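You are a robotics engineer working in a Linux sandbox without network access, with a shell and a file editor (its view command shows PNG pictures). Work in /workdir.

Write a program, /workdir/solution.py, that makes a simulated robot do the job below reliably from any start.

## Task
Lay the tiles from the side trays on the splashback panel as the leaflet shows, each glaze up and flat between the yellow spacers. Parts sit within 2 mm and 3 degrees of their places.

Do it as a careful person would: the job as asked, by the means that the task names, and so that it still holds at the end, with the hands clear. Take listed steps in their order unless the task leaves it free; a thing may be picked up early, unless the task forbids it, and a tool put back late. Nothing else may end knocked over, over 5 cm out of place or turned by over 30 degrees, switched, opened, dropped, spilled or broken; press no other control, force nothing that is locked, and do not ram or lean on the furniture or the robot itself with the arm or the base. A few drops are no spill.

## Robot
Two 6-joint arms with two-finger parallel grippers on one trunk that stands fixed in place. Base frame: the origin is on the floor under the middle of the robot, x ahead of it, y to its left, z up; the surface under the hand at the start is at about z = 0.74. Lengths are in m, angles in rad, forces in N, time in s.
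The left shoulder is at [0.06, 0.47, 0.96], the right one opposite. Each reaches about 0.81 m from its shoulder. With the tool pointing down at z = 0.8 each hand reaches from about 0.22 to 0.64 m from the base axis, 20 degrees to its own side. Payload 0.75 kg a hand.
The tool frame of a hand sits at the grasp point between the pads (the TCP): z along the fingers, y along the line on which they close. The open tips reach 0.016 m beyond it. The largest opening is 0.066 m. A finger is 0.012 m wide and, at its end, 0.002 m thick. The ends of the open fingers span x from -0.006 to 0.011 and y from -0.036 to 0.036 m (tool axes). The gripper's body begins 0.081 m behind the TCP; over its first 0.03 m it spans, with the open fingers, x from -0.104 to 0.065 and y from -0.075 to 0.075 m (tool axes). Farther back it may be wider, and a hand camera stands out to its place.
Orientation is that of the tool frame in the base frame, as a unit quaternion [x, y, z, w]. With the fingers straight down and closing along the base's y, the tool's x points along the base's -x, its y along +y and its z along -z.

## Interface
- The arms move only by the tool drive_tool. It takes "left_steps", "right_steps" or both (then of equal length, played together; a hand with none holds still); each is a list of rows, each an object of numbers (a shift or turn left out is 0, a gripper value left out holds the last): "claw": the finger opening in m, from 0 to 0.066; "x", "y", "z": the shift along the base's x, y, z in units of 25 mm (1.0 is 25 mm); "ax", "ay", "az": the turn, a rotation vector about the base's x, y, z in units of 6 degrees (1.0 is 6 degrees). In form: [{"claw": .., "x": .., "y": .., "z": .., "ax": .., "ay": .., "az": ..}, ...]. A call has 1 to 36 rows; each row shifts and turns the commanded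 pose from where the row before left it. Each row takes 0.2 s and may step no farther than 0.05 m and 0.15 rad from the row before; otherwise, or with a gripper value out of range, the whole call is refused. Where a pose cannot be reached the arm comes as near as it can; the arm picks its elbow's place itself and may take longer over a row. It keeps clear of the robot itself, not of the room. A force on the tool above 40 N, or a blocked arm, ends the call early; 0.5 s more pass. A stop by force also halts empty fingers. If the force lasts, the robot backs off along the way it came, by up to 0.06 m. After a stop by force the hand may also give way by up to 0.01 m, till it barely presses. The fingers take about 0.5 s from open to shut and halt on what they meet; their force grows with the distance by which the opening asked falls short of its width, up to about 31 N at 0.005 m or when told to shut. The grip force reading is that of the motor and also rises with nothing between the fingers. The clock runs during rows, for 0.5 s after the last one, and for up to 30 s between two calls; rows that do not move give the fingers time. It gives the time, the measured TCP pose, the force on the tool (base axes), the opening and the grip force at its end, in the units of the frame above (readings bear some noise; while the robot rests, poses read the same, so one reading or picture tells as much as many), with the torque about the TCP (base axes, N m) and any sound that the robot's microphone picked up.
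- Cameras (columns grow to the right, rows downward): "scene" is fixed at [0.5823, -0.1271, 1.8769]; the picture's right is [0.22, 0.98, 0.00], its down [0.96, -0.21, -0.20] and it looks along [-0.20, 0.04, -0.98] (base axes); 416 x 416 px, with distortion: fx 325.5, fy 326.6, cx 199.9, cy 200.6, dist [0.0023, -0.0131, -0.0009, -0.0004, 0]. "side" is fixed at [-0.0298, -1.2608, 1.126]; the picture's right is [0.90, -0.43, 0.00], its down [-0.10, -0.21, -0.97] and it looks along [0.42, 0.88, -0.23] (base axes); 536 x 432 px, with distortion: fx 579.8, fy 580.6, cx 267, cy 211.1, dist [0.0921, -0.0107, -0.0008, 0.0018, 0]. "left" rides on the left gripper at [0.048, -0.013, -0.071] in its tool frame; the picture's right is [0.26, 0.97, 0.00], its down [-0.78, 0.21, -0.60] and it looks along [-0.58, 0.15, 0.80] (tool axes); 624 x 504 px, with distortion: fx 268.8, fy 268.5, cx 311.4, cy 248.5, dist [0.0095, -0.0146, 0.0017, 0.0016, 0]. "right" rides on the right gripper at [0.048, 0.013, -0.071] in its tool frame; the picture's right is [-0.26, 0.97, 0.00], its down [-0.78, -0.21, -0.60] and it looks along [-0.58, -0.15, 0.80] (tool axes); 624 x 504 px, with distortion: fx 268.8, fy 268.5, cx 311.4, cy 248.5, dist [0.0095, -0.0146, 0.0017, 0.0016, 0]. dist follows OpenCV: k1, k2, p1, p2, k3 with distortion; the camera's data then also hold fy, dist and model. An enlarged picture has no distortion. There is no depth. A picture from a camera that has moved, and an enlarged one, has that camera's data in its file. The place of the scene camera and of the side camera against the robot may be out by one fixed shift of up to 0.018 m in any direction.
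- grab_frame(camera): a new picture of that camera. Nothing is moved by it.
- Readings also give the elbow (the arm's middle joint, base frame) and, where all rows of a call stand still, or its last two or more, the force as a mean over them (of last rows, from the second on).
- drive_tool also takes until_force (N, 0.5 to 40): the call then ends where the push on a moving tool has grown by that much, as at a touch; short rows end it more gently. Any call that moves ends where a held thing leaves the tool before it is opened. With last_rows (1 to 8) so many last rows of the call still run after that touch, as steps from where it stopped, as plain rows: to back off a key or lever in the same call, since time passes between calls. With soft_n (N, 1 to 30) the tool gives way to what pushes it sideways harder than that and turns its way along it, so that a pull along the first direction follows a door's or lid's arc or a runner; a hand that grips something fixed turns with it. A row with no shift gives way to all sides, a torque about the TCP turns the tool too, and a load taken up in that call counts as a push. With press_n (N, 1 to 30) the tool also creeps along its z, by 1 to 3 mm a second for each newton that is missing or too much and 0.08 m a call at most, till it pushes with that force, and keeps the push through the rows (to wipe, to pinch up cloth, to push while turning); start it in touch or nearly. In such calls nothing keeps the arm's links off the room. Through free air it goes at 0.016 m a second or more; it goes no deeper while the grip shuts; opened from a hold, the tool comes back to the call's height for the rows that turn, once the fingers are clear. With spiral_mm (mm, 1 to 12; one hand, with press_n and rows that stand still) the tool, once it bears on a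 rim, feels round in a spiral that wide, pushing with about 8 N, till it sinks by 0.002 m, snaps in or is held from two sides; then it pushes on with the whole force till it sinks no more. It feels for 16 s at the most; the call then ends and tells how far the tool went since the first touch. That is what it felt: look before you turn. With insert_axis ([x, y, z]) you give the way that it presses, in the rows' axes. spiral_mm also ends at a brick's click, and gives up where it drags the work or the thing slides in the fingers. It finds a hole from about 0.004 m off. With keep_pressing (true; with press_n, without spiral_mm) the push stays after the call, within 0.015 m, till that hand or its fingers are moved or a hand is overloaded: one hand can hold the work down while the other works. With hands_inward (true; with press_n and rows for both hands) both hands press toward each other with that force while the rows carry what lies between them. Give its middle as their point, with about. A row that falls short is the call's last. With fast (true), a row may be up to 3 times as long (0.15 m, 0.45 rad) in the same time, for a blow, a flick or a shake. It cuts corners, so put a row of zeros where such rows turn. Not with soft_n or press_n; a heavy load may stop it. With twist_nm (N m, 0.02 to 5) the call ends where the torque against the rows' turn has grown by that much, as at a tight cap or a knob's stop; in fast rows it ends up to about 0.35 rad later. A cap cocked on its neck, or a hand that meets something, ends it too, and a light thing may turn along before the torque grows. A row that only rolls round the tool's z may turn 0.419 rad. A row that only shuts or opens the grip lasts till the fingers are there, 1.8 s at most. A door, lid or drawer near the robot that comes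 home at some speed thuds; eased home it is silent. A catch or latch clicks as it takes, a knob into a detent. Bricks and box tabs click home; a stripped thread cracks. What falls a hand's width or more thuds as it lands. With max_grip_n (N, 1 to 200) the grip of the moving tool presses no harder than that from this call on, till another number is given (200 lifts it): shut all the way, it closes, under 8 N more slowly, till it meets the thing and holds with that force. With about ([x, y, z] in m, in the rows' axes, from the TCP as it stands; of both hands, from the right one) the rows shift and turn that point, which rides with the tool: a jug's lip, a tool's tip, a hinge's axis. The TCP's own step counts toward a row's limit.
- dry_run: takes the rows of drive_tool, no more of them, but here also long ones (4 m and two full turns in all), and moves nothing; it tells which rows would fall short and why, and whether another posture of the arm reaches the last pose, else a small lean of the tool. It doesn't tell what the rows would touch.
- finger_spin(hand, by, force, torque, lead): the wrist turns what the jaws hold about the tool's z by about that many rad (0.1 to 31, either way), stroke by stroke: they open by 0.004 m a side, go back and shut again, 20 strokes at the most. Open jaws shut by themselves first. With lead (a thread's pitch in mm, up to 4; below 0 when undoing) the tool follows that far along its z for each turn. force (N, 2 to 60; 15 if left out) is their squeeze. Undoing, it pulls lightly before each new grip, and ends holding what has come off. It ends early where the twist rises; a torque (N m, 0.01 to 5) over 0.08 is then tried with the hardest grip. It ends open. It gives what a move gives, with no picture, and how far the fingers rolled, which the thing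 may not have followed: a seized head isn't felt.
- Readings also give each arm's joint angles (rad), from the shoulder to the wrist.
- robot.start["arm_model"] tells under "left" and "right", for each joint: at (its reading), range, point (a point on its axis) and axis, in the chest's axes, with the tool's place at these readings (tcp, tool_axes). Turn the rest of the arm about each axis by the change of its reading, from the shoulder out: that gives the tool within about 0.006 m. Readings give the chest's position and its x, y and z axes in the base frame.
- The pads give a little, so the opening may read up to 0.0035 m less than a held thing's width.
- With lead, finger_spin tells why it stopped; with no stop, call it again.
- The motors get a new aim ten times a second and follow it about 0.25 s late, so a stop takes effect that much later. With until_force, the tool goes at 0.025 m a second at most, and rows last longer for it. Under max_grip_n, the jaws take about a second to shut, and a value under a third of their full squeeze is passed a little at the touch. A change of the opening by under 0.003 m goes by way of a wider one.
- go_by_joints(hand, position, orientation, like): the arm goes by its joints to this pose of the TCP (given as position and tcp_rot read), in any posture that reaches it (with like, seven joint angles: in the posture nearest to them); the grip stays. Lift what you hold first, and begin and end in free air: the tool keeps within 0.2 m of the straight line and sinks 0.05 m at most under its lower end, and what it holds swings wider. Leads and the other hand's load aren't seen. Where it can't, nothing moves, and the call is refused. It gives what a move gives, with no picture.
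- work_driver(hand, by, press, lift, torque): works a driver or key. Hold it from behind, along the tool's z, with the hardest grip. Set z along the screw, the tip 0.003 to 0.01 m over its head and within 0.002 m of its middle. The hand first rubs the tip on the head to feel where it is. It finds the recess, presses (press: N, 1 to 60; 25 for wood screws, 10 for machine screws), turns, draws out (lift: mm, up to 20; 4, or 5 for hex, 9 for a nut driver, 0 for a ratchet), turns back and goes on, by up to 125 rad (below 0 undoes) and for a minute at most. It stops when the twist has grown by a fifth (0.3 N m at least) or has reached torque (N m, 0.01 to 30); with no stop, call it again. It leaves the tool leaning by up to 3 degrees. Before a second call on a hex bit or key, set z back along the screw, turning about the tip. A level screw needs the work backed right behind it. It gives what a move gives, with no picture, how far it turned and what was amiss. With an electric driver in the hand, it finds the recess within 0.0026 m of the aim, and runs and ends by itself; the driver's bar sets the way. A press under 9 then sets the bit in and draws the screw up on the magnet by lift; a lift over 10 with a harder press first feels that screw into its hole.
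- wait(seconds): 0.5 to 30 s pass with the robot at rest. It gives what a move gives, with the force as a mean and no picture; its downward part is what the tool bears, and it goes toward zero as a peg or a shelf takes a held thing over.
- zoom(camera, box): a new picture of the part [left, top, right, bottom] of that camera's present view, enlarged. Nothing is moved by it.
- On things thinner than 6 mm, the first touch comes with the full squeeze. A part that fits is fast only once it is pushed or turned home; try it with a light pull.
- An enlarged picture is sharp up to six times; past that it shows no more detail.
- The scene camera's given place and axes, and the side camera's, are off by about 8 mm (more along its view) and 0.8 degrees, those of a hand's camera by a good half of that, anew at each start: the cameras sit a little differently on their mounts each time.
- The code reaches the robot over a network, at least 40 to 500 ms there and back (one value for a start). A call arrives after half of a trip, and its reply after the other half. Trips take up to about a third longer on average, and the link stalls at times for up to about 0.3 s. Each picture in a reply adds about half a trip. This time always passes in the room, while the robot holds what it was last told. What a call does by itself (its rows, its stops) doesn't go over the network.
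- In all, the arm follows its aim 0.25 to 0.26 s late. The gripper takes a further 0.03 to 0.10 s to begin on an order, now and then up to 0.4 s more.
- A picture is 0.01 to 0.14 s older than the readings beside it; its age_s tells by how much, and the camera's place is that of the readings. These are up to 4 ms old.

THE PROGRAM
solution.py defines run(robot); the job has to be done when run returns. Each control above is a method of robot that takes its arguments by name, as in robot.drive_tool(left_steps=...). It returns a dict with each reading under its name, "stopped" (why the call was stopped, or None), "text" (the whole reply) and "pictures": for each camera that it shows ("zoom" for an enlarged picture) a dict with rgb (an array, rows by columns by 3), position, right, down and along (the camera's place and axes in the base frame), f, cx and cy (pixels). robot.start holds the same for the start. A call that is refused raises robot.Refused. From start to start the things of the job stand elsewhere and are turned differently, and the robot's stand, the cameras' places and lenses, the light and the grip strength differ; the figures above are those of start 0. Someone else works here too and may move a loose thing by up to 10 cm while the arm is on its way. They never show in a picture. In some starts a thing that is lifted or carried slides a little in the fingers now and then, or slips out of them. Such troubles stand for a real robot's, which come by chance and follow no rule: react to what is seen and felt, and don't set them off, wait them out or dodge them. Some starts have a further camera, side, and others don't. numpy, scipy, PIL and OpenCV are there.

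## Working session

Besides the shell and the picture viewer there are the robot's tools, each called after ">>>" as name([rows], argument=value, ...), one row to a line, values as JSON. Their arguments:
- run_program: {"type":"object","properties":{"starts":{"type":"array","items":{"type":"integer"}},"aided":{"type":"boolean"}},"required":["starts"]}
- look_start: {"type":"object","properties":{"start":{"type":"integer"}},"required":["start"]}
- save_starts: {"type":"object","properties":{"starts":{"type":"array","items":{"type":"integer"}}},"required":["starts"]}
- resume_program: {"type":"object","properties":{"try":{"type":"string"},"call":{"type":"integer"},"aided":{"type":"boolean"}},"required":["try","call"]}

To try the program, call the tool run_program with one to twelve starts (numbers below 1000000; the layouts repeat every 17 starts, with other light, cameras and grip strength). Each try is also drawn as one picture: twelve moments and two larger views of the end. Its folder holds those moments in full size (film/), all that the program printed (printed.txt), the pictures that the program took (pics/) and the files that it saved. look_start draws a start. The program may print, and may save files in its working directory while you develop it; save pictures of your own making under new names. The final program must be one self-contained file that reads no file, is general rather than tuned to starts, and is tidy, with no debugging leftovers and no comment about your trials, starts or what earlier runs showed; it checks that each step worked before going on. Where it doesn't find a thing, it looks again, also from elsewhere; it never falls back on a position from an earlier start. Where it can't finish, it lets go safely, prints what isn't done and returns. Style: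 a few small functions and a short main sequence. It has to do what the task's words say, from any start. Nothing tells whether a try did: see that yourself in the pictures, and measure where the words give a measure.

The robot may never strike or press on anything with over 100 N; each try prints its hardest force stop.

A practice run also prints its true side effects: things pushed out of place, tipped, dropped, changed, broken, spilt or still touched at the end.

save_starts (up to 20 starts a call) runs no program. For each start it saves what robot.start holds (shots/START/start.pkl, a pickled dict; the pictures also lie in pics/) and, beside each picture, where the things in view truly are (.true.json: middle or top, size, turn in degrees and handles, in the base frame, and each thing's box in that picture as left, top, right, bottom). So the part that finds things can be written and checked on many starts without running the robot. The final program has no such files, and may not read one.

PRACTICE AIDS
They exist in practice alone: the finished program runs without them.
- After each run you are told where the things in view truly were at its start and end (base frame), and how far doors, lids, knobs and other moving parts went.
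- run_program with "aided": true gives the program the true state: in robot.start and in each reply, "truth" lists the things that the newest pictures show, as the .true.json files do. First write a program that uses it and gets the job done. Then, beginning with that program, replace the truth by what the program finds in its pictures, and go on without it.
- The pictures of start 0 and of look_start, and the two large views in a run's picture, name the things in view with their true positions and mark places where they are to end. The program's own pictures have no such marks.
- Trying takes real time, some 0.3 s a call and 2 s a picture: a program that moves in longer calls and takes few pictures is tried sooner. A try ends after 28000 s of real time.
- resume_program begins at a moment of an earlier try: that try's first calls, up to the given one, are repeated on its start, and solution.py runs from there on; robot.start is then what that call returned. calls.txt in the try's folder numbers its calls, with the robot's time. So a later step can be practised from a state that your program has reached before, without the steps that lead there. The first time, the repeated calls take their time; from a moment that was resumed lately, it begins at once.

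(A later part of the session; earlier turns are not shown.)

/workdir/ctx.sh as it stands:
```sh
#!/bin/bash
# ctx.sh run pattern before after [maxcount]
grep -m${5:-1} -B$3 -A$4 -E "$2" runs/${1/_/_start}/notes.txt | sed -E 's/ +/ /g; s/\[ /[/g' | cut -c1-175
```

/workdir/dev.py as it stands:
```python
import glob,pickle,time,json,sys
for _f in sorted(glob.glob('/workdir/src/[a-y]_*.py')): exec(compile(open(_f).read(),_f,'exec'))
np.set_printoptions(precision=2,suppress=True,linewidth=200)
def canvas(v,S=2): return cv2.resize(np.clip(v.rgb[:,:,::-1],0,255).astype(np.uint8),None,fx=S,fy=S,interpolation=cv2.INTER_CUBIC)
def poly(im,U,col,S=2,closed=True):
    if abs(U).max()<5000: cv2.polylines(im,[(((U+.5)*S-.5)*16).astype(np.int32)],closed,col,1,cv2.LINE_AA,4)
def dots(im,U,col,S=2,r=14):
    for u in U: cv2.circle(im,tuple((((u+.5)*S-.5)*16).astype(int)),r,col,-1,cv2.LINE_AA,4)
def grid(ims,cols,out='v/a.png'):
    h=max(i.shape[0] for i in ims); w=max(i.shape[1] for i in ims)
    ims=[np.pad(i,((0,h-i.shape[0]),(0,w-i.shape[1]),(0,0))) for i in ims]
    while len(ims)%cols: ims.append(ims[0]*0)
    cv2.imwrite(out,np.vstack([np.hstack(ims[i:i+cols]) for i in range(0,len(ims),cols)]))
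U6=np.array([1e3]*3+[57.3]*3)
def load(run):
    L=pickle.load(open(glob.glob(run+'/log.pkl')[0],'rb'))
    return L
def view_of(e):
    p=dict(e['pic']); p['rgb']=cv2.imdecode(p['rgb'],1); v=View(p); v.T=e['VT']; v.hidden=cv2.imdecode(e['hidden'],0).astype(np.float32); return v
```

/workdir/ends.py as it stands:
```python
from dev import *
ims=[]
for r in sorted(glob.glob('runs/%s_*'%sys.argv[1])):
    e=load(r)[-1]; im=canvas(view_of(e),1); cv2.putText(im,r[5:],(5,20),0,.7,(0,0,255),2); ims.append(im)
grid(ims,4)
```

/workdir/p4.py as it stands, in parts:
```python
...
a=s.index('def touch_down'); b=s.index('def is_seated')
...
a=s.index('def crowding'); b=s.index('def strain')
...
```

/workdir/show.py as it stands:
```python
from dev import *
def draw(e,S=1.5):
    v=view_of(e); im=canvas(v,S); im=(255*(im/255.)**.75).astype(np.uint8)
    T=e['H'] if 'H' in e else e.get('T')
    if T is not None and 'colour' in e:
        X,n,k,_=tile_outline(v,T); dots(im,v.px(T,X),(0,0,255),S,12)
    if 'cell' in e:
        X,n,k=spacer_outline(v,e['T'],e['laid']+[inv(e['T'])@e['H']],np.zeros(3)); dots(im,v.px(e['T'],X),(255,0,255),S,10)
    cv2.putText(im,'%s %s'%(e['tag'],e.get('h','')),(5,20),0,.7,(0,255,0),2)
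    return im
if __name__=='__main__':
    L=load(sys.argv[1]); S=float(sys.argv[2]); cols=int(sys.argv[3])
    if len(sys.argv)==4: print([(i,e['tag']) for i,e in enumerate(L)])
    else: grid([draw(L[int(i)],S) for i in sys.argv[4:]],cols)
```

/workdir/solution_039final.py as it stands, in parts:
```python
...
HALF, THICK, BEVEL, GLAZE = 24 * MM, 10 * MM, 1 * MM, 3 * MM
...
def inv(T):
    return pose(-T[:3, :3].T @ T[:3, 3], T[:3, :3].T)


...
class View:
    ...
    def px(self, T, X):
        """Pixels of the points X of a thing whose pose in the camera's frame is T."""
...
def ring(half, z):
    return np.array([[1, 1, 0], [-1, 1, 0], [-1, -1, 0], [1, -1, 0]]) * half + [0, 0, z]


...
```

>>> run_program(starts=[127,101,60,92,82,45,66,99,79,73,54,124])

```text
start 127: the program ran to its end; ended at 1081 s after 619 calls; force stops 0; side effects: none; picture: runs/042_start127/film.png
truly, at the start (base frame, m): small black tile middle [0.61, 0.374, 0.749], turned -66.0 degrees; small black tile middle [0.543, 0.346, 0.749], turned -67.0 degrees; small black tile middle [0.466, 0.306, 0.749], turned -97.0 degrees; small blue tile middle [0.582, 0.439, 0.749], turned -70.0 degrees; small blue tile middle [0.515, 0.412, 0.749], turned -68.0 degrees; small blue tile middle [0.45, 0.385, 0.749], turned -67.0 degrees; small white tile middle [0.592, -0.46, 0.749], turned -68.0 degrees; small white tile middle [0.524, -0.488, 0.749], turned -68.0 degrees; small white tile middle [0.46, -0.516, 0.749], turned -70.0 degrees; small white tile middle [0.392, -0.543, 0.749], turned -70.0 degrees; small white tile middle [0.563, -0.394, 0.749], turned -65.0 degrees; small white tile middle [0.496, -0.422, 0.749], turned -69.0 degrees; small white tile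 middle [0.432, -0.449, 0.749], turned -66.0 degrees; small white tile middle [0.365, -0.477, 0.749], turned -69.0 degrees; small white tile middle [0.536, -0.33, 0.749], turned -67.0 degrees; small white tile middle [0.47, -0.357, 0.749], turned -66.0 degrees
truly, at the end (base frame, m): small black tile middle [0.495, 0.015, 0.766], turned -90.0 degrees; small black tile middle [0.495, -0.087, 0.766], turned -90.0 degrees; small black tile middle [0.495, -0.191, 0.766], turned -90.0 degrees; small blue tile middle [0.496, -0.035, 0.766], turned -90.0 degrees; small blue tile middle [0.495, 0.068, 0.766], turned -90.0 degrees; small blue tile middle [0.495, -0.138, 0.766], turned -90.0 degrees; small white tile middle [0.547, -0.036, 0.766], turned 0.0 degrees; small white tile middle [0.547, -0.138, 0.766], turned 0.0 degrees; small white tile middle [0.547, -0.191, 0.766], turned -90.0 degrees; small white tile middle [0.444, 0.068, 0.766], turned 0.0 degrees; small white tile middle [0.547, 0.015, 0.766], turned 0.0 degrees; small white tile middle [0.444, -0.035, 0.766], turned -90.0 degrees; small white tile middle [0.444, 0.016, 0.766], turned 1.0 degrees; small white tile middle [0.444, -0.138, 0.766], turned 0.0 degrees; small white tile middle [0.547, -0.087, 0.766], turned -90.0 degrees; small white tile middle [0.547, 0.067, 0.766], turned 0.0 degrees
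laid 18

start 101: the program ran to its end; ended at 975 s after 528 calls; force stops 0; side effects: none; picture: runs/042_start101/film.png
truly, at the start (base frame, m): small black tile middle [0.623, 0.39, 0.749], turned -73.0 degrees; small black tile middle [0.553, 0.37, 0.749], turned -74.0 degrees; small black tile middle [0.483, 0.35, 0.749], turned -75.0 degrees; small blue tile middle [0.603, 0.458, 0.749], turned -77.0 degrees; small blue tile middle [0.533, 0.439, 0.749], turned -75.0 degrees; small blue tile middle [0.465, 0.419, 0.749], turned -73.0 degrees; small white tile middle [0.644, -0.508, 0.749], turned -125.0 degrees; small white tile middle [0.582, -0.472, 0.749], turned -111.0 degrees; small white tile middle [0.516, -0.448, 0.749], turned -113.0 degrees; small white tile middle [0.449, -0.421, 0.749], turned -114.0 degrees; small white tile middle [0.675, -0.431, 0.749], turned -108.0 degrees; small white tile middle [0.607, -0.405, 0.749], turned -112.0 degrees; small white tile middle [0.542, -0.38, 0.749], turned -109.0 degrees; small white tile middle [0.475, -0.354, 0.749], turned -113.0 degrees; small white tile middle [0.7, -0.365, 0.749], turned -110.0 degrees; small white tile middle [0.633, -0.339, 0.749], turned -110.0 degrees
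truly, at the end (base frame, m): small black tile middle [0.495, 0.065, 0.766], turned -90.0 degrees; small black tile middle [0.496, -0.037, 0.766], turned -90.0 degrees; small black tile middle [0.495, -0.14, 0.766], turned -89.0 degrees; small blue tile middle [0.496, 0.015, 0.766], turned 0.0 degrees; small blue tile middle [0.495, 0.118, 0.766], turned -90.0 degrees; small blue tile middle [0.495, -0.088, 0.766], turned -90.0 degrees; small white tile middle [0.547, -0.088, 0.766], turned 180.0 degrees; small white tile middle [0.445, 0.015, 0.766], turned -90.0 degrees; small white tile middle [0.444, 0.117, 0.766], turned -90.0 degrees; small white tile middle [0.445, -0.141, 0.766], turned -90.0 degrees; small white tile middle [0.547, 0.065, 0.766], turned -90.0 degrees; small white tile middle [0.547, 0.117, 0.766], turned -90.0 degrees; small white tile middle [0.444, 0.065, 0.766], turned -90.0 degrees; small white tile middle [0.444, -0.088, 0.766], turned -90.0 degrees; small white tile middle [0.547, 0.015, 0.766], turned -90.0 degrees; small white tile middle [0.547, -0.036, 0.766], turned -90.0 degrees
laid 18

start 60: the program ran to its end; ended at 1138 s after 621 calls; force stops 0; side effects: none; picture: runs/042_start60/film.png
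truly, at the start (base frame, m): small black tile middle [0.507, 0.331, 0.749], turned 94.0 degrees; small black tile middle [0.431, 0.33, 0.749], turned -80.0 degrees; small black tile middle [0.359, 0.318, 0.749], turned -81.0 degrees; small blue tile middle [0.486, 0.424, 0.749], turned 133.0 degrees; small blue tile middle [0.419, 0.401, 0.749], turned -81.0 degrees; small blue tile middle [0.349, 0.389, 0.749], turned -80.0 degrees; small white tile middle [0.636, -0.53, 0.749], turned -104.0 degrees; small white tile middle [0.565, -0.512, 0.749], turned -105.0 degrees; small white tile middle [0.497, -0.496, 0.749], turned -106.0 degrees; small white tile middle [0.427, -0.477, 0.749], turned -107.0 degrees; small white tile middle [0.652, -0.46, 0.749], turned -101.0 degrees; small white tile middle [0.582, -0.443, 0.749], turned -105.0 degrees; small white tile middle [0.514, -0.425, 0.749], turned -102.0 degrees; small white tile middle [0.444, -0.408, 0.749], turned -106.0 degrees; small white tile middle [0.669, -0.392, 0.749], turned -103.0 degrees; small white tile middle [0.608, -0.363, 0.749], turned 82.0 degrees
truly, at the end (base frame, m): small black tile middle [0.496, 0.015, 0.766], turned 90.0 degrees; small black tile middle [0.496, -0.087, 0.766], turned -90.0 degrees; small black tile middle [0.495, -0.191, 0.766], turned -90.0 degrees; small blue tile middle [0.495, -0.036, 0.766], turned 90.0 degrees; small blue tile middle [0.495, 0.068, 0.766], turned -90.0 degrees; small blue tile middle [0.496, -0.138, 0.766], turned 0.0 degrees; small white tile middle [0.547, 0.015, 0.766], turned -90.0 degrees; small white tile middle [0.547, 0.067, 0.766], turned -90.0 degrees; small white tile middle [0.444, -0.087, 0.766], turned -90.0 degrees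; small white tile middle [0.444, -0.139, 0.766], turned 180.0 degrees; small white tile middle [0.547, -0.035, 0.766], turned -90.0 degrees; small white tile middle [0.547, -0.087, 0.766], turned -90.0 degrees; small white tile middle [0.444, -0.035, 0.766], turned -90.0 degrees; small white tile middle [0.444, 0.068, 0.766], turned -90.0 degrees; small white tile middle [0.444, -0.19, 0.766], turned -90.0 degrees; small white tile middle [0.547, -0.191, 0.766], turned 0.0 degrees
laid 18

start 92: the program ran to its end; ended at 960 s after 561 calls; force stops 0; side effects: none; picture: runs/042_start92/film.png
truly, at the start (base frame, m): small black tile middle [0.526, 0.317, 0.749], turned -60.0 degrees; small black tile middle [0.462, 0.282, 0.749], turned -61.0 degrees; small black tile middle [0.399, 0.248, 0.749], turned -62.0 degrees; small blue tile middle [0.495, 0.396, 0.749], turned -25.0 degrees; small blue tile middle [0.433, 0.355, 0.749], turned -60.0 degrees; small blue tile middle [0.366, 0.311, 0.749], turned -61.0 degrees; small white tile middle [0.69, -0.511, 0.749], turned -70.0 degrees; small white tile middle [0.628, -0.55, 0.749], turned 152.0 degrees; small white tile middle [0.556, -0.56, 0.749], turned -72.0 degrees; small white tile middle [0.487, -0.584, 0.749], turned -73.0 degrees; small white tile middle [0.664, -0.444, 0.749], turned -67.0 degrees; small white tile middle [0.596, -0.469, 0.749], turned -71.0 degrees; small white tile middle [0.531, -0.492, 0.749], turned -68.0 degrees; small white tile middle [0.463, -0.517, 0.749], turned -72.0 degrees; small white tile middle [0.654, -0.362, 0.749], turned -155.0 degrees; small white tile middle [0.573, -0.402, 0.749], turned -69.0 degrees
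truly, at the end (base frame, m): small black tile middle [0.495, -0.034, 0.766], turned -90.0 degrees; small black tile middle [0.495, -0.137, 0.766], turned -90.0 degrees; small black tile middle [0.496, -0.241, 0.766], turned -90.0 degrees; small blue tile middle [0.496, 0.018, 0.766], turned -90.0 degrees; small blue tile middle [0.496, -0.085, 0.766], turned -90.0 degrees; small blue tile middle [0.496, -0.188, 0.766], turned 0.0 degrees; small white tile middle [0.546, -0.034, 0.766], turned -90.0 degrees; small white tile middle [0.547, 0.018, 0.766], turned -180.0 degrees; small white tile middle [0.547, -0.241, 0.766], turned -90.0 degrees; small white tile middle [0.444, -0.034, 0.766], turned -90.0 degrees; small white tile middle [0.444, -0.241, 0.766], turned -90.0 degrees; small white tile middle [0.547, -0.137, 0.766], turned -90.0 degrees; small white tile middle [0.444, 0.018, 0.766], turned 0.0 degrees; small white tile middle [0.444, -0.085, 0.766], turned -90.0 degrees; small white tile middle [0.547, -0.085, 0.766], turned 180.0 degrees; small white tile middle [0.547, -0.188, 0.766], turned -90.0 degrees
laid 18

start 82: the program ran to its end; ended at 846 s after 498 calls; force stops 0; side effects: none; picture: runs/042_start82/film.png
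truly, at the start (base frame, m): small black tile middle [0.532, 0.296, 0.749], turned -80.0 degrees; small black tile middle [0.464, 0.273, 0.749], turned -11.0 degrees; small black tile middle [0.389, 0.274, 0.749], turned -81.0 degrees; small blue tile middle [0.52, 0.367, 0.749], turned -84.0 degrees; small blue tile middle [0.449, 0.356, 0.749], turned -82.0 degrees; small blue tile middle [0.38, 0.345, 0.749], turned -80.0 degrees; small white tile middle [0.581, -0.523, 0.749], turned -99.0 degrees; small white tile middle [0.509, -0.512, 0.749], turned -99.0 degrees; small white tile middle [0.439, -0.503, 0.749], turned -100.0 degrees; small white tile middle [0.368, -0.492, 0.749], turned -101.0 degrees; small white tile middle [0.59, -0.451, 0.749], turned -95.0 degrees; small white tile middle [0.518, -0.441, 0.749], turned -99.0 degrees; small white tile middle [0.449, -0.431, 0.749], turned -96.0 degrees; small white tile middle [0.378, -0.421, 0.749], turned -100.0 degrees; small white tile middle [0.6, -0.382, 0.749], turned -97.0 degrees; small white tile middle [0.529, -0.372, 0.749], turned -97.0 degrees
truly, at the end (base frame, m): small black tile middle [0.496, -0.034, 0.766], turned -90.0 degrees; small black tile middle [0.495, -0.241, 0.766], turned -90.0 degrees; small black tile middle [0.496, -0.137, 0.766], turned -90.0 degrees; small blue tile middle [0.495, 0.018, 0.766], turned -90.0 degrees; small blue tile middle [0.495, -0.085, 0.766], turned -90.0 degrees; small blue tile middle [0.496, -0.188, 0.766], turned 0.0 degrees; small white tile middle [0.547, -0.085, 0.766], turned -90.0 degrees; small white tile middle [0.547, -0.241, 0.766], turned -90.0 degrees; small white tile middle [0.444, -0.085, 0.766], turned -180.0 degrees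; small white tile middle [0.443, -0.241, 0.766], turned 180.0 degrees; small white tile middle [0.547, -0.034, 0.766], turned 180.0 degrees; small white tile middle [0.547, -0.188, 0.766], turned -90.0 degrees; small white tile middle [0.444, -0.034, 0.766], turned 0.0 degrees; small white tile middle [0.444, -0.188, 0.766], turned 180.0 degrees; small white tile middle [0.547, 0.018, 0.766], turned -90.0 degrees; small white tile middle [0.547, -0.137, 0.766], turned -90.0 degrees
laid 18

start 45: the program ran to its end; ended at 1393 s after 786 calls; force stops 0; side effects: none; picture: runs/042_start45/film.png
truly, at the start (base frame, m): small black tile middle [0.614, 0.365, 0.749], turned -72.0 degrees; small black tile middle [0.544, 0.344, 0.749], turned -73.0 degrees; small black tile middle [0.455, 0.325, 0.749], turned -71.0 degrees; small blue tile middle [0.593, 0.433, 0.749], turned -76.0 degrees; small blue tile middle [0.524, 0.412, 0.749], turned -74.0 degrees; small blue tile middle [0.456, 0.392, 0.749], turned -73.0 degrees; small white tile middle [0.54, -0.502, 0.749], turned -109.0 degrees; small white tile middle [0.471, -0.479, 0.749], turned -110.0 degrees; small white tile middle [0.404, -0.456, 0.749], turned -111.0 degrees; small white tile middle [0.336, -0.432, 0.749], turned -112.0 degrees; small white tile middle [0.562, -0.434, 0.749], turned -106.0 degrees; small white tile middle [0.493, -0.411, 0.749], turned -110.0 degrees; small white tile middle [0.427, -0.388, 0.749], turned -107.0 degrees; small white tile middle [0.359, -0.364, 0.749], turned -111.0 degrees; small white tile middle [0.585, -0.368, 0.749], turned -108.0 degrees; small white tile middle [0.519, -0.327, 0.749], turned -106.0 degrees
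truly, at the end (base frame, m): small black tile middle [0.496, 0.015, 0.766], turned -90.0 degrees; small black tile middle [0.496, -0.087, 0.766], turned -90.0 degrees; small black tile middle [0.495, -0.19, 0.766], turned -89.0 degrees; small blue tile middle [0.496, -0.035, 0.766], turned -90.0 degrees; small blue tile middle [0.496, 0.067, 0.766], turned 0.0 degrees; small blue tile middle [0.495, -0.138, 0.766], turned -90.0 degrees; small white tile middle [0.547, 0.068, 0.766], turned -90.0 degrees; small white tile middle [0.547, -0.138, 0.766], turned 180.0 degrees; small white tile middle [0.444, 0.068, 0.766], turned 180.0 degrees; small white tile middle [0.444, -0.088, 0.766], turned -180.0 degrees; small white tile middle [0.444, -0.138, 0.766], turned -180.0 degrees; small white tile middle [0.547, -0.087, 0.766], turned -90.0 degrees; small white tile middle [0.546, -0.191, 0.766], turned -90.0 degrees; small white tile middle [0.444, -0.036, 0.766], turned -90.0 degrees; small white tile middle [0.548, 0.015, 0.766], turned -90.0 degrees; small white tile middle [0.444, -0.191, 0.766], turned 0.0 degrees
laid 18

start 66: the program ran to its end; ended at 1067 s after 613 calls; force stops 0; side effects: none; picture: runs/042_start66/film.png
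truly, at the start (base frame, m): small black tile middle [0.535, 0.385, 0.749], turned -65.0 degrees; small black tile middle [0.468, 0.356, 0.749], turned -66.0 degrees; small black tile middle [0.402, 0.326, 0.749], turned -67.0 degrees; small blue tile middle [0.505, 0.45, 0.749], turned -69.0 degrees; small blue tile middle [0.439, 0.421, 0.749], turned -67.0 degrees; small blue tile middle [0.375, 0.392, 0.749], turned -65.0 degrees; small white tile middle [0.721, -0.439, 0.749], turned -95.0 degrees; small white tile middle [0.648, -0.433, 0.749], turned -95.0 degrees; small white tile middle [0.578, -0.428, 0.749], turned -97.0 degrees; small white tile middle [0.506, -0.421, 0.749], turned -98.0 degrees; small white tile middle [0.725, -0.367, 0.749], turned -92.0 degrees; small white tile middle [0.653, -0.362, 0.749], turned -96.0 degrees; small white tile middle [0.583, -0.356, 0.749], turned -93.0 degrees; small white tile middle [0.512, -0.35, 0.749], turned -97.0 degrees; small white tile middle [0.731, -0.298, 0.749], turned -94.0 degrees; small white tile middle [0.659, -0.291, 0.749], turned -94.0 degrees
truly, at the end (base frame, m): small black tile middle [0.496, -0.037, 0.766], turned -90.0 degrees; small black tile middle [0.495, 0.065, 0.766], turned -90.0 degrees; small black tile middle [0.495, -0.14, 0.766], turned -90.0 degrees; small blue tile middle [0.496, 0.014, 0.766], turned 0.0 degrees; small blue tile middle [0.496, -0.089, 0.766], turned 0.0 degrees; small blue tile middle [0.495, 0.118, 0.766], turned 0.0 degrees; small white tile middle [0.444, -0.141, 0.766], turned -90.0 degrees; small white tile middle [0.547, -0.088, 0.766], turned -90.0 degrees; small white tile middle [0.445, 0.014, 0.766], turned -90.0 degrees; small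 white tile middle [0.444, -0.088, 0.766], turned -90.0 degrees; small white tile middle [0.547, -0.037, 0.766], turned -90.0 degrees; small white tile middle [0.548, 0.014, 0.766], turned -90.0 degrees; small white tile middle [0.547, -0.141, 0.766], turned -90.0 degrees; small white tile middle [0.444, 0.065, 0.766], turned -90.0 degrees; small white tile middle [0.444, 0.117, 0.766], turned -89.0 degrees; small white tile middle [0.547, 0.065, 0.766], turned -90.0 degrees
laid 18

start 99: the program ran to its end; ended at 1197 s after 622 calls; force stops 0; side effects: none; picture: runs/042_start99/film.png
truly, at the start (base frame, m): small black tile middle [0.532, 0.296, 0.749], turned -80.0 degrees; small black tile middle [0.464, 0.273, 0.749], turned -11.0 degrees; small black tile middle [0.389, 0.274, 0.749], turned -81.0 degrees; small blue tile middle [0.52, 0.367, 0.749], turned -84.0 degrees; small blue tile middle [0.449, 0.356, 0.749], turned -82.0 degrees; small blue tile middle [0.38, 0.345, 0.749], turned -80.0 degrees; small white tile middle [0.581, -0.523, 0.749], turned -99.0 degrees; small white tile middle [0.509, -0.512, 0.749], turned -99.0 degrees; small white tile middle [0.439, -0.503, 0.749], turned -100.0 degrees; small white tile middle [0.368, -0.492, 0.749], turned -101.0 degrees; small white tile middle [0.59, -0.451, 0.749], turned -95.0 degrees; small white tile middle [0.518, -0.441, 0.749], turned -99.0 degrees; small white tile middle [0.449, -0.431, 0.749], turned -96.0 degrees; small white tile middle [0.378, -0.421, 0.749], turned -100.0 degrees; small white tile middle [0.6, -0.382, 0.749], turned -97.0 degrees; small white tile middle [0.529, -0.372, 0.749], turned -97.0 degrees
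truly, at the end (base frame, m): small black tile middle [0.496, -0.034, 0.766], turned -90.0 degrees; small black tile middle [0.495, -0.241, 0.766], turned -90.0 degrees; small black tile middle [0.496, -0.137, 0.766], turned -90.0 degrees; small blue tile middle [0.496, 0.017, 0.766], turned -1.0 degrees; small blue tile middle [0.496, -0.085, 0.766], turned -90.0 degrees; small blue tile middle [0.496, -0.188, 0.766], turned -90.0 degrees; small white tile middle [0.547, -0.085, 0.766], turned -90.0 degrees; small white tile middle [0.547, -0.241, 0.766], turned -90.0 degrees; small white tile middle [0.445, 0.018, 0.766], turned 0.0 degrees; small white tile middle [0.444, -0.188, 0.766], turned 180.0 degrees; small white tile middle [0.547, -0.034, 0.766], turned 0.0 degrees; small white tile middle [0.547, -0.188, 0.766], turned -90.0 degrees; small white tile middle [0.444, -0.085, 0.766], turned -90.0 degrees; small white tile middle [0.444, -0.137, 0.766], turned -180.0 degrees; small white tile middle [0.547, 0.018, 0.766], turned -90.0 degrees; small white tile middle [0.547, -0.137, 0.766], turned -90.0 degrees
laid 18

start 79: the program ran to its end; ended at 1006 s after 597 calls; force stops 0; side effects: none; picture: runs/042_start79/film.png
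truly, at the start (base frame, m): small black tile middle [0.614, 0.365, 0.749], turned -72.0 degrees; small black tile middle [0.544, 0.344, 0.749], turned -73.0 degrees; small black tile middle [0.455, 0.325, 0.749], turned -71.0 degrees; small blue tile middle [0.593, 0.433, 0.749], turned -76.0 degrees; small blue tile middle [0.524, 0.412, 0.749], turned -74.0 degrees; small blue tile middle [0.456, 0.392, 0.749], turned -73.0 degrees; small white tile middle [0.54, -0.502, 0.749], turned -109.0 degrees; small white tile middle [0.471, -0.479, 0.749], turned -110.0 degrees; small white tile middle [0.404, -0.456, 0.749], turned -111.0 degrees; small white tile middle [0.336, -0.432, 0.749], turned -112.0 degrees; small white tile middle [0.562, -0.434, 0.749], turned -106.0 degrees; small white tile middle [0.493, -0.411, 0.749], turned -110.0 degrees; small white tile middle [0.427, -0.388, 0.749], turned -107.0 degrees; small white tile middle [0.359, -0.364, 0.749], turned -111.0 degrees; small white tile middle [0.585, -0.368, 0.749], turned -108.0 degrees; small white tile middle [0.519, -0.327, 0.749], turned -106.0 degrees
truly, at the end (base frame, m): small black tile middle [0.496, 0.016, 0.766], turned -90.0 degrees; small black tile middle [0.496, -0.087, 0.766], turned -90.0 degrees; small black tile middle [0.495, -0.191, 0.766], turned -90.0 degrees; small blue tile middle [0.496, -0.035, 0.766], turned -90.0 degrees; small blue tile middle [0.496, 0.068, 0.766], turned -90.0 degrees; small blue tile middle [0.496, -0.139, 0.766], turned -90.0 degrees; small white tile middle [0.547, -0.087, 0.766], turned -90.0 degrees; small white tile middle [0.444, -0.035, 0.766], turned -90.0 degrees; small white tile middle [0.444, -0.139, 0.766], turned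 -180.0 degrees; small white tile middle [0.444, -0.191, 0.766], turned -90.0 degrees; small white tile middle [0.547, 0.067, 0.766], turned 0.0 degrees; small white tile middle [0.547, -0.138, 0.766], turned -90.0 degrees; small white tile middle [0.444, 0.015, 0.766], turned -90.0 degrees; small white tile middle [0.444, -0.087, 0.766], turned -90.0 degrees; small white tile middle [0.548, 0.015, 0.766], turned -90.0 degrees; small white tile middle [0.547, -0.191, 0.766], turned -180.0 degrees
laid 18

start 73: the program ran to its end; ended at 1077 s after 588 calls; force stops 0; side effects: none; picture: runs/042_start73/film.png
truly, at the start (base frame, m): small black tile middle [0.613, 0.326, 0.749], turned -75.0 degrees; small black tile middle [0.541, 0.295, 0.749], turned 89.0 degrees; small black tile middle [0.472, 0.292, 0.749], turned -77.0 degrees; small blue tile middle [0.596, 0.395, 0.749], turned -79.0 degrees; small blue tile middle [0.526, 0.379, 0.749], turned -77.0 degrees; small blue tile middle [0.441, 0.365, 0.749], turned -100.0 degrees; small white tile middle [0.713, -0.47, 0.749], turned -83.0 degrees; small white tile middle [0.641, -0.48, 0.749], turned -83.0 degrees; small white tile middle [0.571, -0.491, 0.749], turned -84.0 degrees; small white tile middle [0.499, -0.5, 0.749], turned -85.0 degrees; small white tile middle [0.702, -0.399, 0.749], turned -79.0 degrees; small white tile middle [0.63, -0.41, 0.749], turned -83.0 degrees; small white tile middle [0.561, -0.419, 0.749], turned -80.0 degrees; small white tile middle [0.49, -0.429, 0.749], turned -84.0 degrees; small white tile middle [0.692, -0.33, 0.749], turned -81.0 degrees; small white tile middle [0.621, -0.34, 0.749], turned -81.0 degrees
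truly, at the end (base frame, m): small black tile middle [0.496, 0.015, 0.766], turned -90.0 degrees; small black tile middle [0.495, -0.088, 0.766], turned 90.0 degrees; small black tile middle [0.495, -0.191, 0.766], turned -90.0 degrees; small blue tile middle [0.496, -0.035, 0.766], turned -90.0 degrees; small blue tile middle [0.496, 0.067, 0.766], turned -90.0 degrees; small blue tile middle [0.496, -0.138, 0.766], turned -90.0 degrees; small white tile middle [0.444, -0.19, 0.766], turned -90.0 degrees; small white tile middle [0.547, 0.067, 0.766], turned -90.0 degrees; small white tile middle [0.547, -0.191, 0.766], turned -90.0 degrees; small white tile middle [0.444, -0.035, 0.766], turned -90.0 degrees; small white tile middle [0.547, 0.015, 0.766], turned -90.0 degrees; small white tile middle [0.547, -0.087, 0.766], turned -90.0 degrees; small white tile middle [0.444, 0.015, 0.766], turned 0.0 degrees; small white tile middle [0.444, -0.087, 0.766], turned -90.0 degrees; small white tile middle [0.547, -0.035, 0.766], turned -90.0 degrees; small white tile middle [0.547, -0.138, 0.766], turned -90.0 degrees
laid 18

start 54: the program ran to its end; ended at 1329 s after 633 calls; force stops 0; side effects: none; picture: runs/042_start54/film.png
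truly, at the start (base frame, m): small black tile middle [0.576, 0.302, 0.749], turned -88.0 degrees; small black tile middle [0.504, 0.3, 0.749], turned -89.0 degrees; small black tile middle [0.431, 0.299, 0.749], turned -89.0 degrees; small blue tile middle [0.574, 0.373, 0.749], turned -92.0 degrees; small blue tile middle [0.502, 0.372, 0.749], turned -90.0 degrees; small blue tile middle [0.431, 0.37, 0.749], turned -88.0 degrees; small white tile middle [0.553, -0.533, 0.749], turned -109.0 degrees; small white tile middle [0.484, -0.51, 0.749], turned -109.0 degrees; small white tile middle [0.417, -0.488, 0.749], turned -111.0 degrees; small white tile middle [0.348, -0.465, 0.749], turned -111.0 degrees; small white tile middle [0.574, -0.464, 0.749], turned -106.0 degrees; small white tile middle [0.506, -0.442, 0.749], turned -109.0 degrees; small white tile middle [0.439, -0.419, 0.749], turned -107.0 degrees; small white tile middle [0.371, -0.397, 0.749], turned -110.0 degrees; small white tile middle [0.613, -0.391, 0.749], turned 81.0 degrees; small white tile middle [0.529, -0.375, 0.749], turned -107.0 degrees
truly, at the end (base frame, m): small black tile middle [0.496, 0.016, 0.766], turned -90.0 degrees; small black tile middle [0.495, -0.087, 0.766], turned -90.0 degrees; small black tile middle [0.495, -0.191, 0.766], turned -90.0 degrees; small blue tile middle [0.496, -0.035, 0.766], turned -90.0 degrees; small blue tile middle [0.495, 0.068, 0.766], turned -90.0 degrees; small blue tile middle [0.495, -0.138, 0.766], turned -90.0 degrees; small white tile middle [0.547, -0.088, 0.766], turned -90.0 degrees; small white tile middle [0.547, -0.191, 0.766], turned -90.0 degrees; small white tile middle [0.444, 0.067, 0.766], turned -180.0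 degrees; small white tile middle [0.444, -0.138, 0.766], turned -180.0 degrees; small white tile middle [0.547, 0.015, 0.766], turned -90.0 degrees; small white tile middle [0.547, 0.067, 0.766], turned -90.0 degrees; small white tile middle [0.444, -0.035, 0.766], turned -90.0 degrees; small white tile middle [0.444, -0.087, 0.766], turned -90.0 degrees; small white tile middle [0.444, -0.191, 0.766], turned 0.0 degrees; small white tile middle [0.548, -0.035, 0.766], turned -90.0 degrees
laid 18

start 124: the program ran to its end; ended at 1249 s after 622 calls; force stops 0; side effects: none; picture: runs/042_start124/film.png
truly, at the start (base frame, m): small black tile middle [0.613, 0.326, 0.749], turned -75.0 degrees; small black tile middle [0.541, 0.295, 0.749], turned 89.0 degrees; small black tile middle [0.472, 0.292, 0.749], turned -77.0 degrees; small blue tile middle [0.596, 0.395, 0.749], turned -79.0 degrees; small blue tile middle [0.526, 0.379, 0.749], turned -77.0 degrees; small blue tile middle [0.441, 0.365, 0.749], turned -100.0 degrees; small white tile middle [0.713, -0.47, 0.749], turned -83.0 degrees; small white tile middle [0.641, -0.48, 0.749], turned -83.0 degrees; small white tile middle [0.571, -0.491, 0.749], turned -84.0 degrees; small white tile middle [0.499, -0.5, 0.749], turned -85.0 degrees; small white tile middle [0.702, -0.399, 0.749], turned -79.0 degrees; small white tile middle [0.63, -0.41, 0.749], turned -83.0 degrees; small white tile middle [0.561, -0.419, 0.749], turned -80.0 degrees; small white tile middle [0.49, -0.429, 0.749], turned -84.0 degrees; small white tile middle [0.692, -0.33, 0.749], turned -81.0 degrees; small white tile middle [0.621, -0.34, 0.749], turned -81.0 degrees
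truly, at the end (base frame, m): small black tile middle [0.495, 0.015, 0.766], turned -90.0 degrees; small black tile middle [0.495, -0.191, 0.766], turned 90.0 degrees; small black tile middle [0.495, -0.087, 0.766], turned -90.0 degrees; small blue tile middle [0.496, -0.035, 0.766], turned -90.0 degrees; small blue tile middle [0.495, 0.067, 0.766], turned -90.0 degrees; small blue tile middle [0.495, -0.138, 0.766], turned -90.0 degrees; small white tile middle [0.548, -0.035, 0.766], turned -90.0 degrees; small white tile middle [0.547, 0.067, 0.766], turned -90.0 degrees; small white tile middle [0.444, -0.035, 0.766], turned -90.0 degrees; small white tile middle [0.444, 0.068, 0.766], turned -90.0 degrees; small white tile middle [0.547, -0.191, 0.766], turned -90.0 degrees; small white tile middle [0.547, -0.138, 0.766], turned -90.0 degrees; small white tile middle [0.444, 0.015, 0.766], turned 0.0 degrees; small white tile middle [0.445, -0.138, 0.766], turned -90.0 degrees; small white tile middle [0.547, -0.088, 0.766], turned -90.0 degrees; small white tile middle [0.547, 0.015, 0.766], turned -90.0 degrees
laid 18
```

```bash
cd /workdir; cp -r src src_042; python3 ends.py 042; python3 -c "
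import cv2; im=cv2.imread('v/a.png'); cv2.imwrite('v/a.png',cv2.resize(im,None,fx=.7,fy=.7,interpolation=cv2.INTER_AREA))"; for r in runs/042_*; do echo "== $r: $(grep -E "TROUBLE|stroke|sidestep|turn_over|search" $r/notes.txt | sed -E 's/TROUBLE //; s/stopped in row [0-9]+ \((.).*left the tool.* ([0-9.]+)$/slip-\1 \2/; s/stopped in row.*force.* ([0-9.]+)$/force \1/' | cut -c1-70 | tr '\n' ';')"; done
```

```text
== runs/042_start101: a tile is not where it was 609.9;
== runs/042_start124: a tile is not where it was 787.8;the fingers did not close on a tile 833.3;the fingers did not close on a tile 872.7;
== runs/042_start127: slip-r 154.2;slip-r 196.0;slip-l 286.1;slip-l 438.5;slip-r 794.8;slip-r 1029.5;
== runs/042_start45: slip-r 191.8;a tile is not where it was 212.5;slip-l 281.6;slip-r 393.0;slip-r 422.4;slip-r 454.8;slip-l 645.9;slip-r 940.2;slip-r 979.0;
== runs/042_start54: slip-r 247.8;slip-r 411.8;slip-r 536.4;a tile is not where it was 687.1;a tile slipped out of the fingers 847.3;a tile slipped out of the fingers 991.6;
== runs/042_start60: a tile slipped out of the fingers 86.6;slip-l 196.6;a tile cannot be laid as it is held 257.5;slip-r 353.3;
== runs/042_start66: slip-r 305.4;a tile was lost from sight 371.6;slip-r 705.5;a tile slipped out of the fingers 744.1;slip-r 904.8;
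== runs/042_start73: slip-r 127.5;the held tile was not seen 690.0;slip-r 832.5;slip-r 873.8;
== runs/042_start79: a tile was lost from sight 132.7;slip-l 202.4;slip-r 753.8;slip-r 944.7;
== runs/042_start82: slip-r 667.0;
== runs/042_start92: a tile slipped out of the fingers 152.3;a tile was lost from sight 429.7;slip-l 564.9;slip-r 633.6;slip-r 828.3;
== runs/042_start99: a tile slipped out of the fingers 131.4;slip-r 255.9;a tile slipped out of the fingers 781.1;slip-r 816.5;slip-r 956.9;slip-r 1057.6;
```

View /workdir/v/a.png

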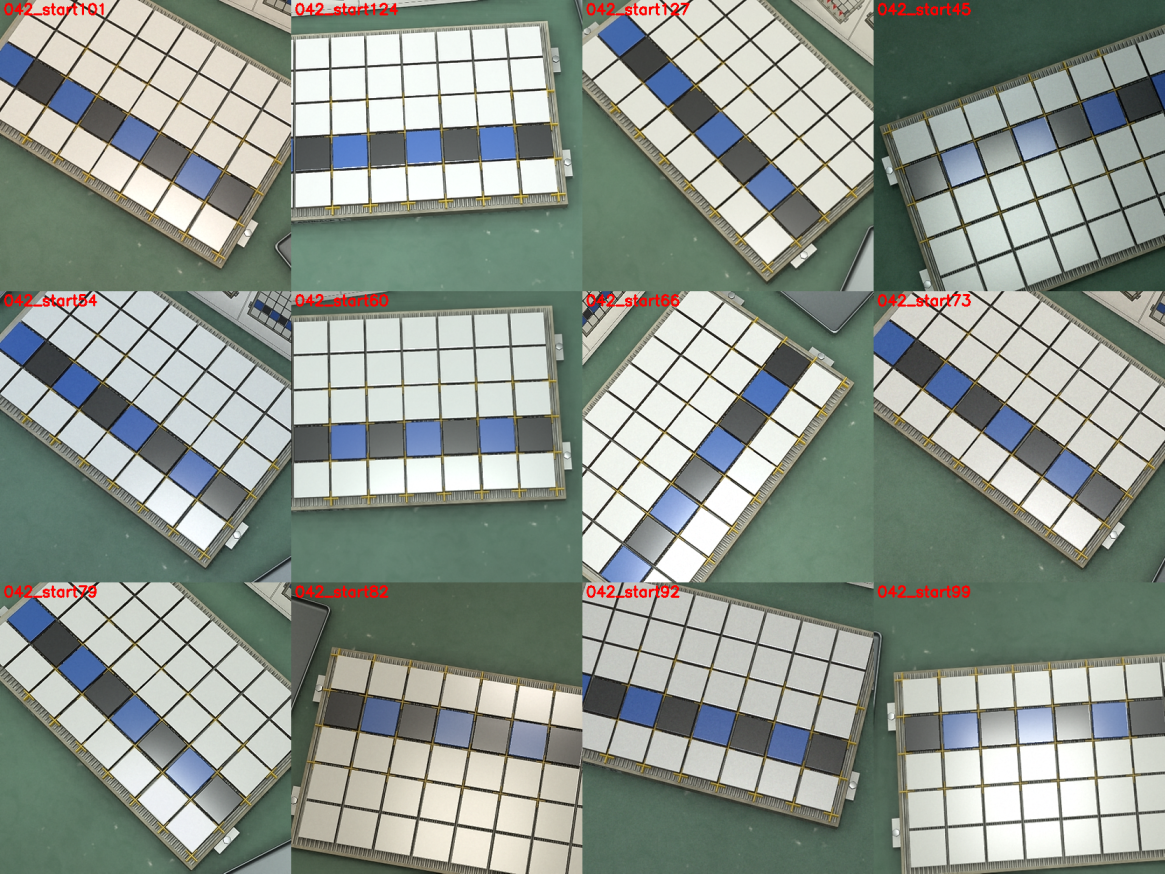

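```bash
cd /workdir; ./ctx.sh 042_124 "is not where" 3 42; python3 ix.py runs/042_start124 pick | tail -3 | cut -c1-600; cat ix.py sh2.py
```

```text
 laid 0.88 0.89 panel 0.87 [1. 0.73 148. ] [0.08 -0.42 -0.14 0.03 0.03 0.26] blue
MOVE (1, 0) black left stage [512. 302.5 90.01] lean 18 back 1 t 773.0
 spot 0.04 [0.02 -1.57 0.23 0.1 -0.04 -0.3 ] 1.09
TROUBLE a tile is not where it was 787.8
survey 8 bla*0.561,0.346(0.70 0.27 1.05) bla*0.476,0.129(0.55 0.36 1.03) unshown [(1, 6)]
MOVE (1, 0) black left stage [475.81 129.28 0. ] lean 18 back 1 t 797.6
 examine 0 0.99 [-7.6 3.31 8.75 0.14 1.18 1.11]
 on panel [73.48 335.68 9.21 -0.14 0.95 0.05]
MOVE (1, 0) black left stage [468.31 135.66 1.21] lean 18 back 1 t 811.5
 spot 0.81 [-0.41 -1.31 -0.35 0.26 0.18 -0.05] 0.04
 wide 0 0.59 0.61 [0.55 -0.09 -2.41 0.03 -0.05 -0.14]
 wide 1 0.59 0.91 [-2.39 -1.08 0.03 0.23 0.01 0.08]
 pick 0.91 [2.39 1.08 -0.04 -0.23 -0.01 -0.08] black [34. 31. 26.] [74. 75. 69.] [50. 52. 51.] [-0.5, 1.2, 4.2]
 wide 0 0.61 0.59 [2.47 0.37 -2.96 -0.32 -0.9 -0.35]
 wide 1 0.61 1.00 [-3.79 -2.01 1.71 -0.13 -0.4 -0.22]
 pick 1.00 [3.77 2.03 -1.74 0.13 0.4 0.22] bare [124. 125. 119.] [132. 135. 128.] [52. 54. 52.] [1.0, -1.2, 5.1]
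 wide 0 0.61 0.61 [-1.58 -0.62 0.68 0.03 -0.07 0.2 ]
 wide 1 0.61 1.00 [-1.56 -0.6 0.65 -0.04 -0.15 0.07]
 pick 1.00 [1.56 0.59 -0.65 0.04 0.15 -0.07] bare [128. 130. 124.] [132. 135. 128.] [54. 57. 54.] [-1.0, 1.3, 4.2]
TROUBLE the fingers did not close on a tile 833.3
survey 8 bla*0.561,0.346(0.70 0.27 1.06) bla*0.468,0.136(0.55 0.36 1.03) unshown [(1, 6)]
MOVE (1, 0) black left stage [468.31 135.66 -88.79] lean 18 back 1 t 842.9
 screened 0.74 0.98
 spot 0.98 [-1.53 -1.26 6.89 -0.36 0.64 -0.44] 1.84
 wide 0 0.48 0.72 [8.66 2.5 -8.35 -0.64 1.14 -0.19]
 wide 1 0.48 1.00 [0.11 -0.05 -2.3 -0.4 0.12 -0.1 ]
 pick 1.00 [-0.11 0.03 2.3 0.4 -0.12 0.1 ] black [35. 57. 99.] [45. 66. 108.] [58. 59. 58.] [2.4, -0.1, 4.1]
 wide 0 0.48 0.71 [8.9 -0.59 -7.3 -0.3 1.95 -0.21]
 wide 1 0.48 1.00 [-0.38 0.31 -1.83 0.02 0.1 0.02]
 pick 1.00 [0.38 -0.31 1.83 -0.02 -0.1 -0.02] bare [52. 74. 120.] [47. 72. 121.] [69. 69. 65.] [1.5, -0.5, 4.1]
 wide 0 0.47 0.71 [5.33 1.6 -3.62 0.32 1.56 0.52]
 wide 1 0.47 0.99 [-0.25 0.28 -0.98 -0.08 0.04 0. ]
 pick 0.99 [0.25 -0.29 0.98 0.08 -0.04 -0. ] bare [55. 77. 122.] [51. 74. 122.] [71. 72. 70.] [2.5, -1.3, 4.4]
TROUBLE the fingers did not close on a tile 872.7
survey 7 bla*0.561,0.346(0.70 0.27 1.05) unshown []
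MOVE (1, 0) black left stage [561.5 346. -9. ] lean 18 back 1 t 882.3
 examine 0 1.00 [16.99 -5.49 -0.67 -1.39 3.06 -0.43]
 on panel [186.65 535.69 -17.67 -1.12 3.17 -10.58]
MOVE (1, 0) black left stage [577.42 337.92 -9.43] lean 18 back 1 t 895.7
 spot 1.00 [1.09 -1.43 0.47 -0.36 -0.2 -0.14] 1.55
 pick 1.00 [-1.63 -0.67 -0.16 -0.27 0.29 -0.04] black [20. 22. 23.] [56. 51. 43.] [52. 53. 51.] [-0.5, -0.6, 4.3]
 pick 1.00 [-0.68 -0.66 -0.45 -0.07 -0.04 -0.09] black [19. 21. 22.] [57. 51. 43.] [52. 55. 52.] [-3.2, 0.2, 4.4]
 pick 1.00 [0.12 -0.25 0.18 -0.04 0.02 0.03] black [17. 19. 20.] [51. 46. 39.] [47. 49. 46.] [-12.0, 2.9, 4.7]
 held 1.00 0.00 [-0.2 -0.01 -0.18 0.04 -0.07 0.19] depth 4.9 0.0469
MOVE (1, 0) black right direct [339.46 0. 0. ] lean 18 back 1 t 927.8
 spot 0.97 [1.63 -2.86 -0.58 0.27 0.94 -0.52] 0.38
[(7, 'pick'), (8, 'pick'), (9, 'pick'), (18, 'pick'), (19, 'pick'), (22, 'pick'), (23, 'pick'), (31, 'pick'), (32, 'pick'), (39, 'pick'), (40, 'pick'), (43, 'pick'), (44, 'pick'), (51, 'pick'), (52, 'pick'), (59, 'pick'), (60, 'pick'), (61, 'pick'), (69, 'pick'), (70, 'pick'), (73, 'pick'), (74, 'pick'), (81, 'pick'), (82, 'pick'), (83, 'pick'), (90, 'pick'), (91, 'pick'), (92, 'pick'), (95, 'pick'), (96, 'pick'), (106, 'pick'), (107, 'pick'), (115, 'pick'), (116, 'pick'), (119, 'pick'), (120, 'pick'), (135, 'pick'), (136, 'pick'), (137, 'pick'), (145, 'pick'), (146, 'pick'), (147, 'pick'), (1
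from dev import *
L=load(sys.argv[1]); print([(i,e['tag']) for i,e in enumerate(L) if e['tag'] in sys.argv[2:]])
from show import *
# usage: sh2.py scale cols run:idx ...
S=float(sys.argv[1]); ims=[]; cache={}
for a in sys.argv[3:]:
    r,i=a.split(':'); r='runs/'+r.replace('_','_start')
    if r not in cache: cache[r]=load(r)
    e=cache[r][int(i)]
    if e['tag']=='nopanel':
        v=view_of(e); im=canvas(v,S); im=(255*(im/255.)**.75).astype(np.uint8)
        for T,c in ((e['guess'],(0,255,0)),(e['PT'],(255,0,255))):
            X,n,k=spacer_outline(v,T,e['tiles'],np.zeros(3)); dots(im,v.px(T,X),c,S,10)
    else: im=draw(e,S)
    ims.append(im)
grid(ims,int(sys.argv[2]))
```

```bash
cd /workdir; python3 ix.py runs/042_start124 survey examine; python3 - <<'EOF'
from dev import *
L=load('runs/042_start124')
print([(i,e['tag']) for i,e in enumerate(L)][125:165])
print({k:type(v) for k,v in [e for e in L if e['tag']=='survey'][0].items()})
EOF
grep -n "rec(" src/f_site.py
```

```text
[(0, 'survey'), (1, 'survey'), (2, 'survey'), (3, 'survey'), (4, 'survey'), (5, 'survey'), (127, 'survey'), (128, 'survey'), (129, 'survey'), (130, 'survey'), (131, 'survey'), (132, 'survey'), (133, 'examine'), (138, 'survey'), (139, 'survey'), (140, 'survey'), (141, 'survey'), (142, 'survey'), (143, 'survey'), (148, 'survey'), (149, 'survey'), (150, 'survey'), (151, 'survey'), (152, 'survey'), (153, 'survey'), (154, 'examine'), (221, 'survey'), (222, 'survey'), (223, 'survey'), (224, 'survey'), (225, 'survey'), (226, 'survey')]
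[(125, 'laid'), (126, 'spot'), (127, 'survey'), (128, 'survey'), (129, 'survey'), (130, 'survey'), (131, 'survey'), (132, 'survey'), (133, 'examine'), (134, 'spot'), (135, 'pick'), (136, 'pick'), (137, 'pick'), (138, 'survey'), (139, 'survey'), (140, 'survey'), (141, 'survey'), (142, 'survey'), (143, 'survey'), (144, 'spot'), (145, 'pick'), (146, 'pick'), (147, 'pick'), (148, 'survey'), (149, 'survey'), (150, 'survey'), (151, 'survey'), (152, 'survey'), (153, 'survey'), (154, 'examine'), (155, 'spot'), (156, 'pick'), (157, 'pick'), (158, 'pick'), (159, 'held'), (160, 'spot'), (161, 'pick'), (162, 'pick'), (163, 'held'), (164, 'lay')]
{'tag': <class 'str'>, 'pic': <class 'dict'>, 'VT': <class 'numpy.ndarray'>, 'hidden': <class 'numpy.ndarray'>, 'found': <class 'list'>}
119:        rec("survey", view, found=list(found))  #DBG
```

```bash
cd /workdir; python3 - <<'EOF'
from dev import *
L=load('runs/042_start124')
ims=[]
for i in (0,127,131,132):
    e=L[i]; v=view_of(e); im=canvas(v,2)
    for s,p,g in e['found']:
        if abs(p[0,3]-.495)<.04 and abs(p[1,3]-.12)<.04: print(i,round(float(s),2),p[:3,3]*1e3,g)
        U=v.px(inv(v.T)@p,ring(HALF,THICK)); poly(im,U,(0,0,255)); cv2.putText(im,'%.2f'%s,tuple((U.mean(0)*2-[14,0]).astype(int)),0,.4,(0,200,0),1)
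    ims.append(im)
grid(ims[:3:1],3)
im=cv2.imread('v/a.png'); cv2.imwrite('v/a.png',cv2.resize(im,None,fx=.75,fy=.75,interpolation=cv2.INTER_AREA))
EOF
```

```text
0 0.78 [522.17 131.85 761.  ] [222.5  229.4  224.97]
0 0.55 [476.25 130.37 761.  ] [70.14 73.09 72.97]
127 0.78 [522.17 131.85 761.  ] [218.07 224.72 220.75]
127 0.76 [523.65  81.49 761.  ] [219.74 226.77 222.05]
127 0.66 [473.29  81.49 761.  ] [ 76.48 110.37 178.19]
127 0.54 [476.25 130.37 761.  ] [68.54 71.52 71.51]
131 0.55 [475.81 129.28 761.  ] [76.58 80.24 79.95]
132 0.75 [521.73 131.75 761.  ] [235.51 241.76 238.31]
132 0.55 [475.81 133.23 761.  ] [75.37 78.55 78.37]
```

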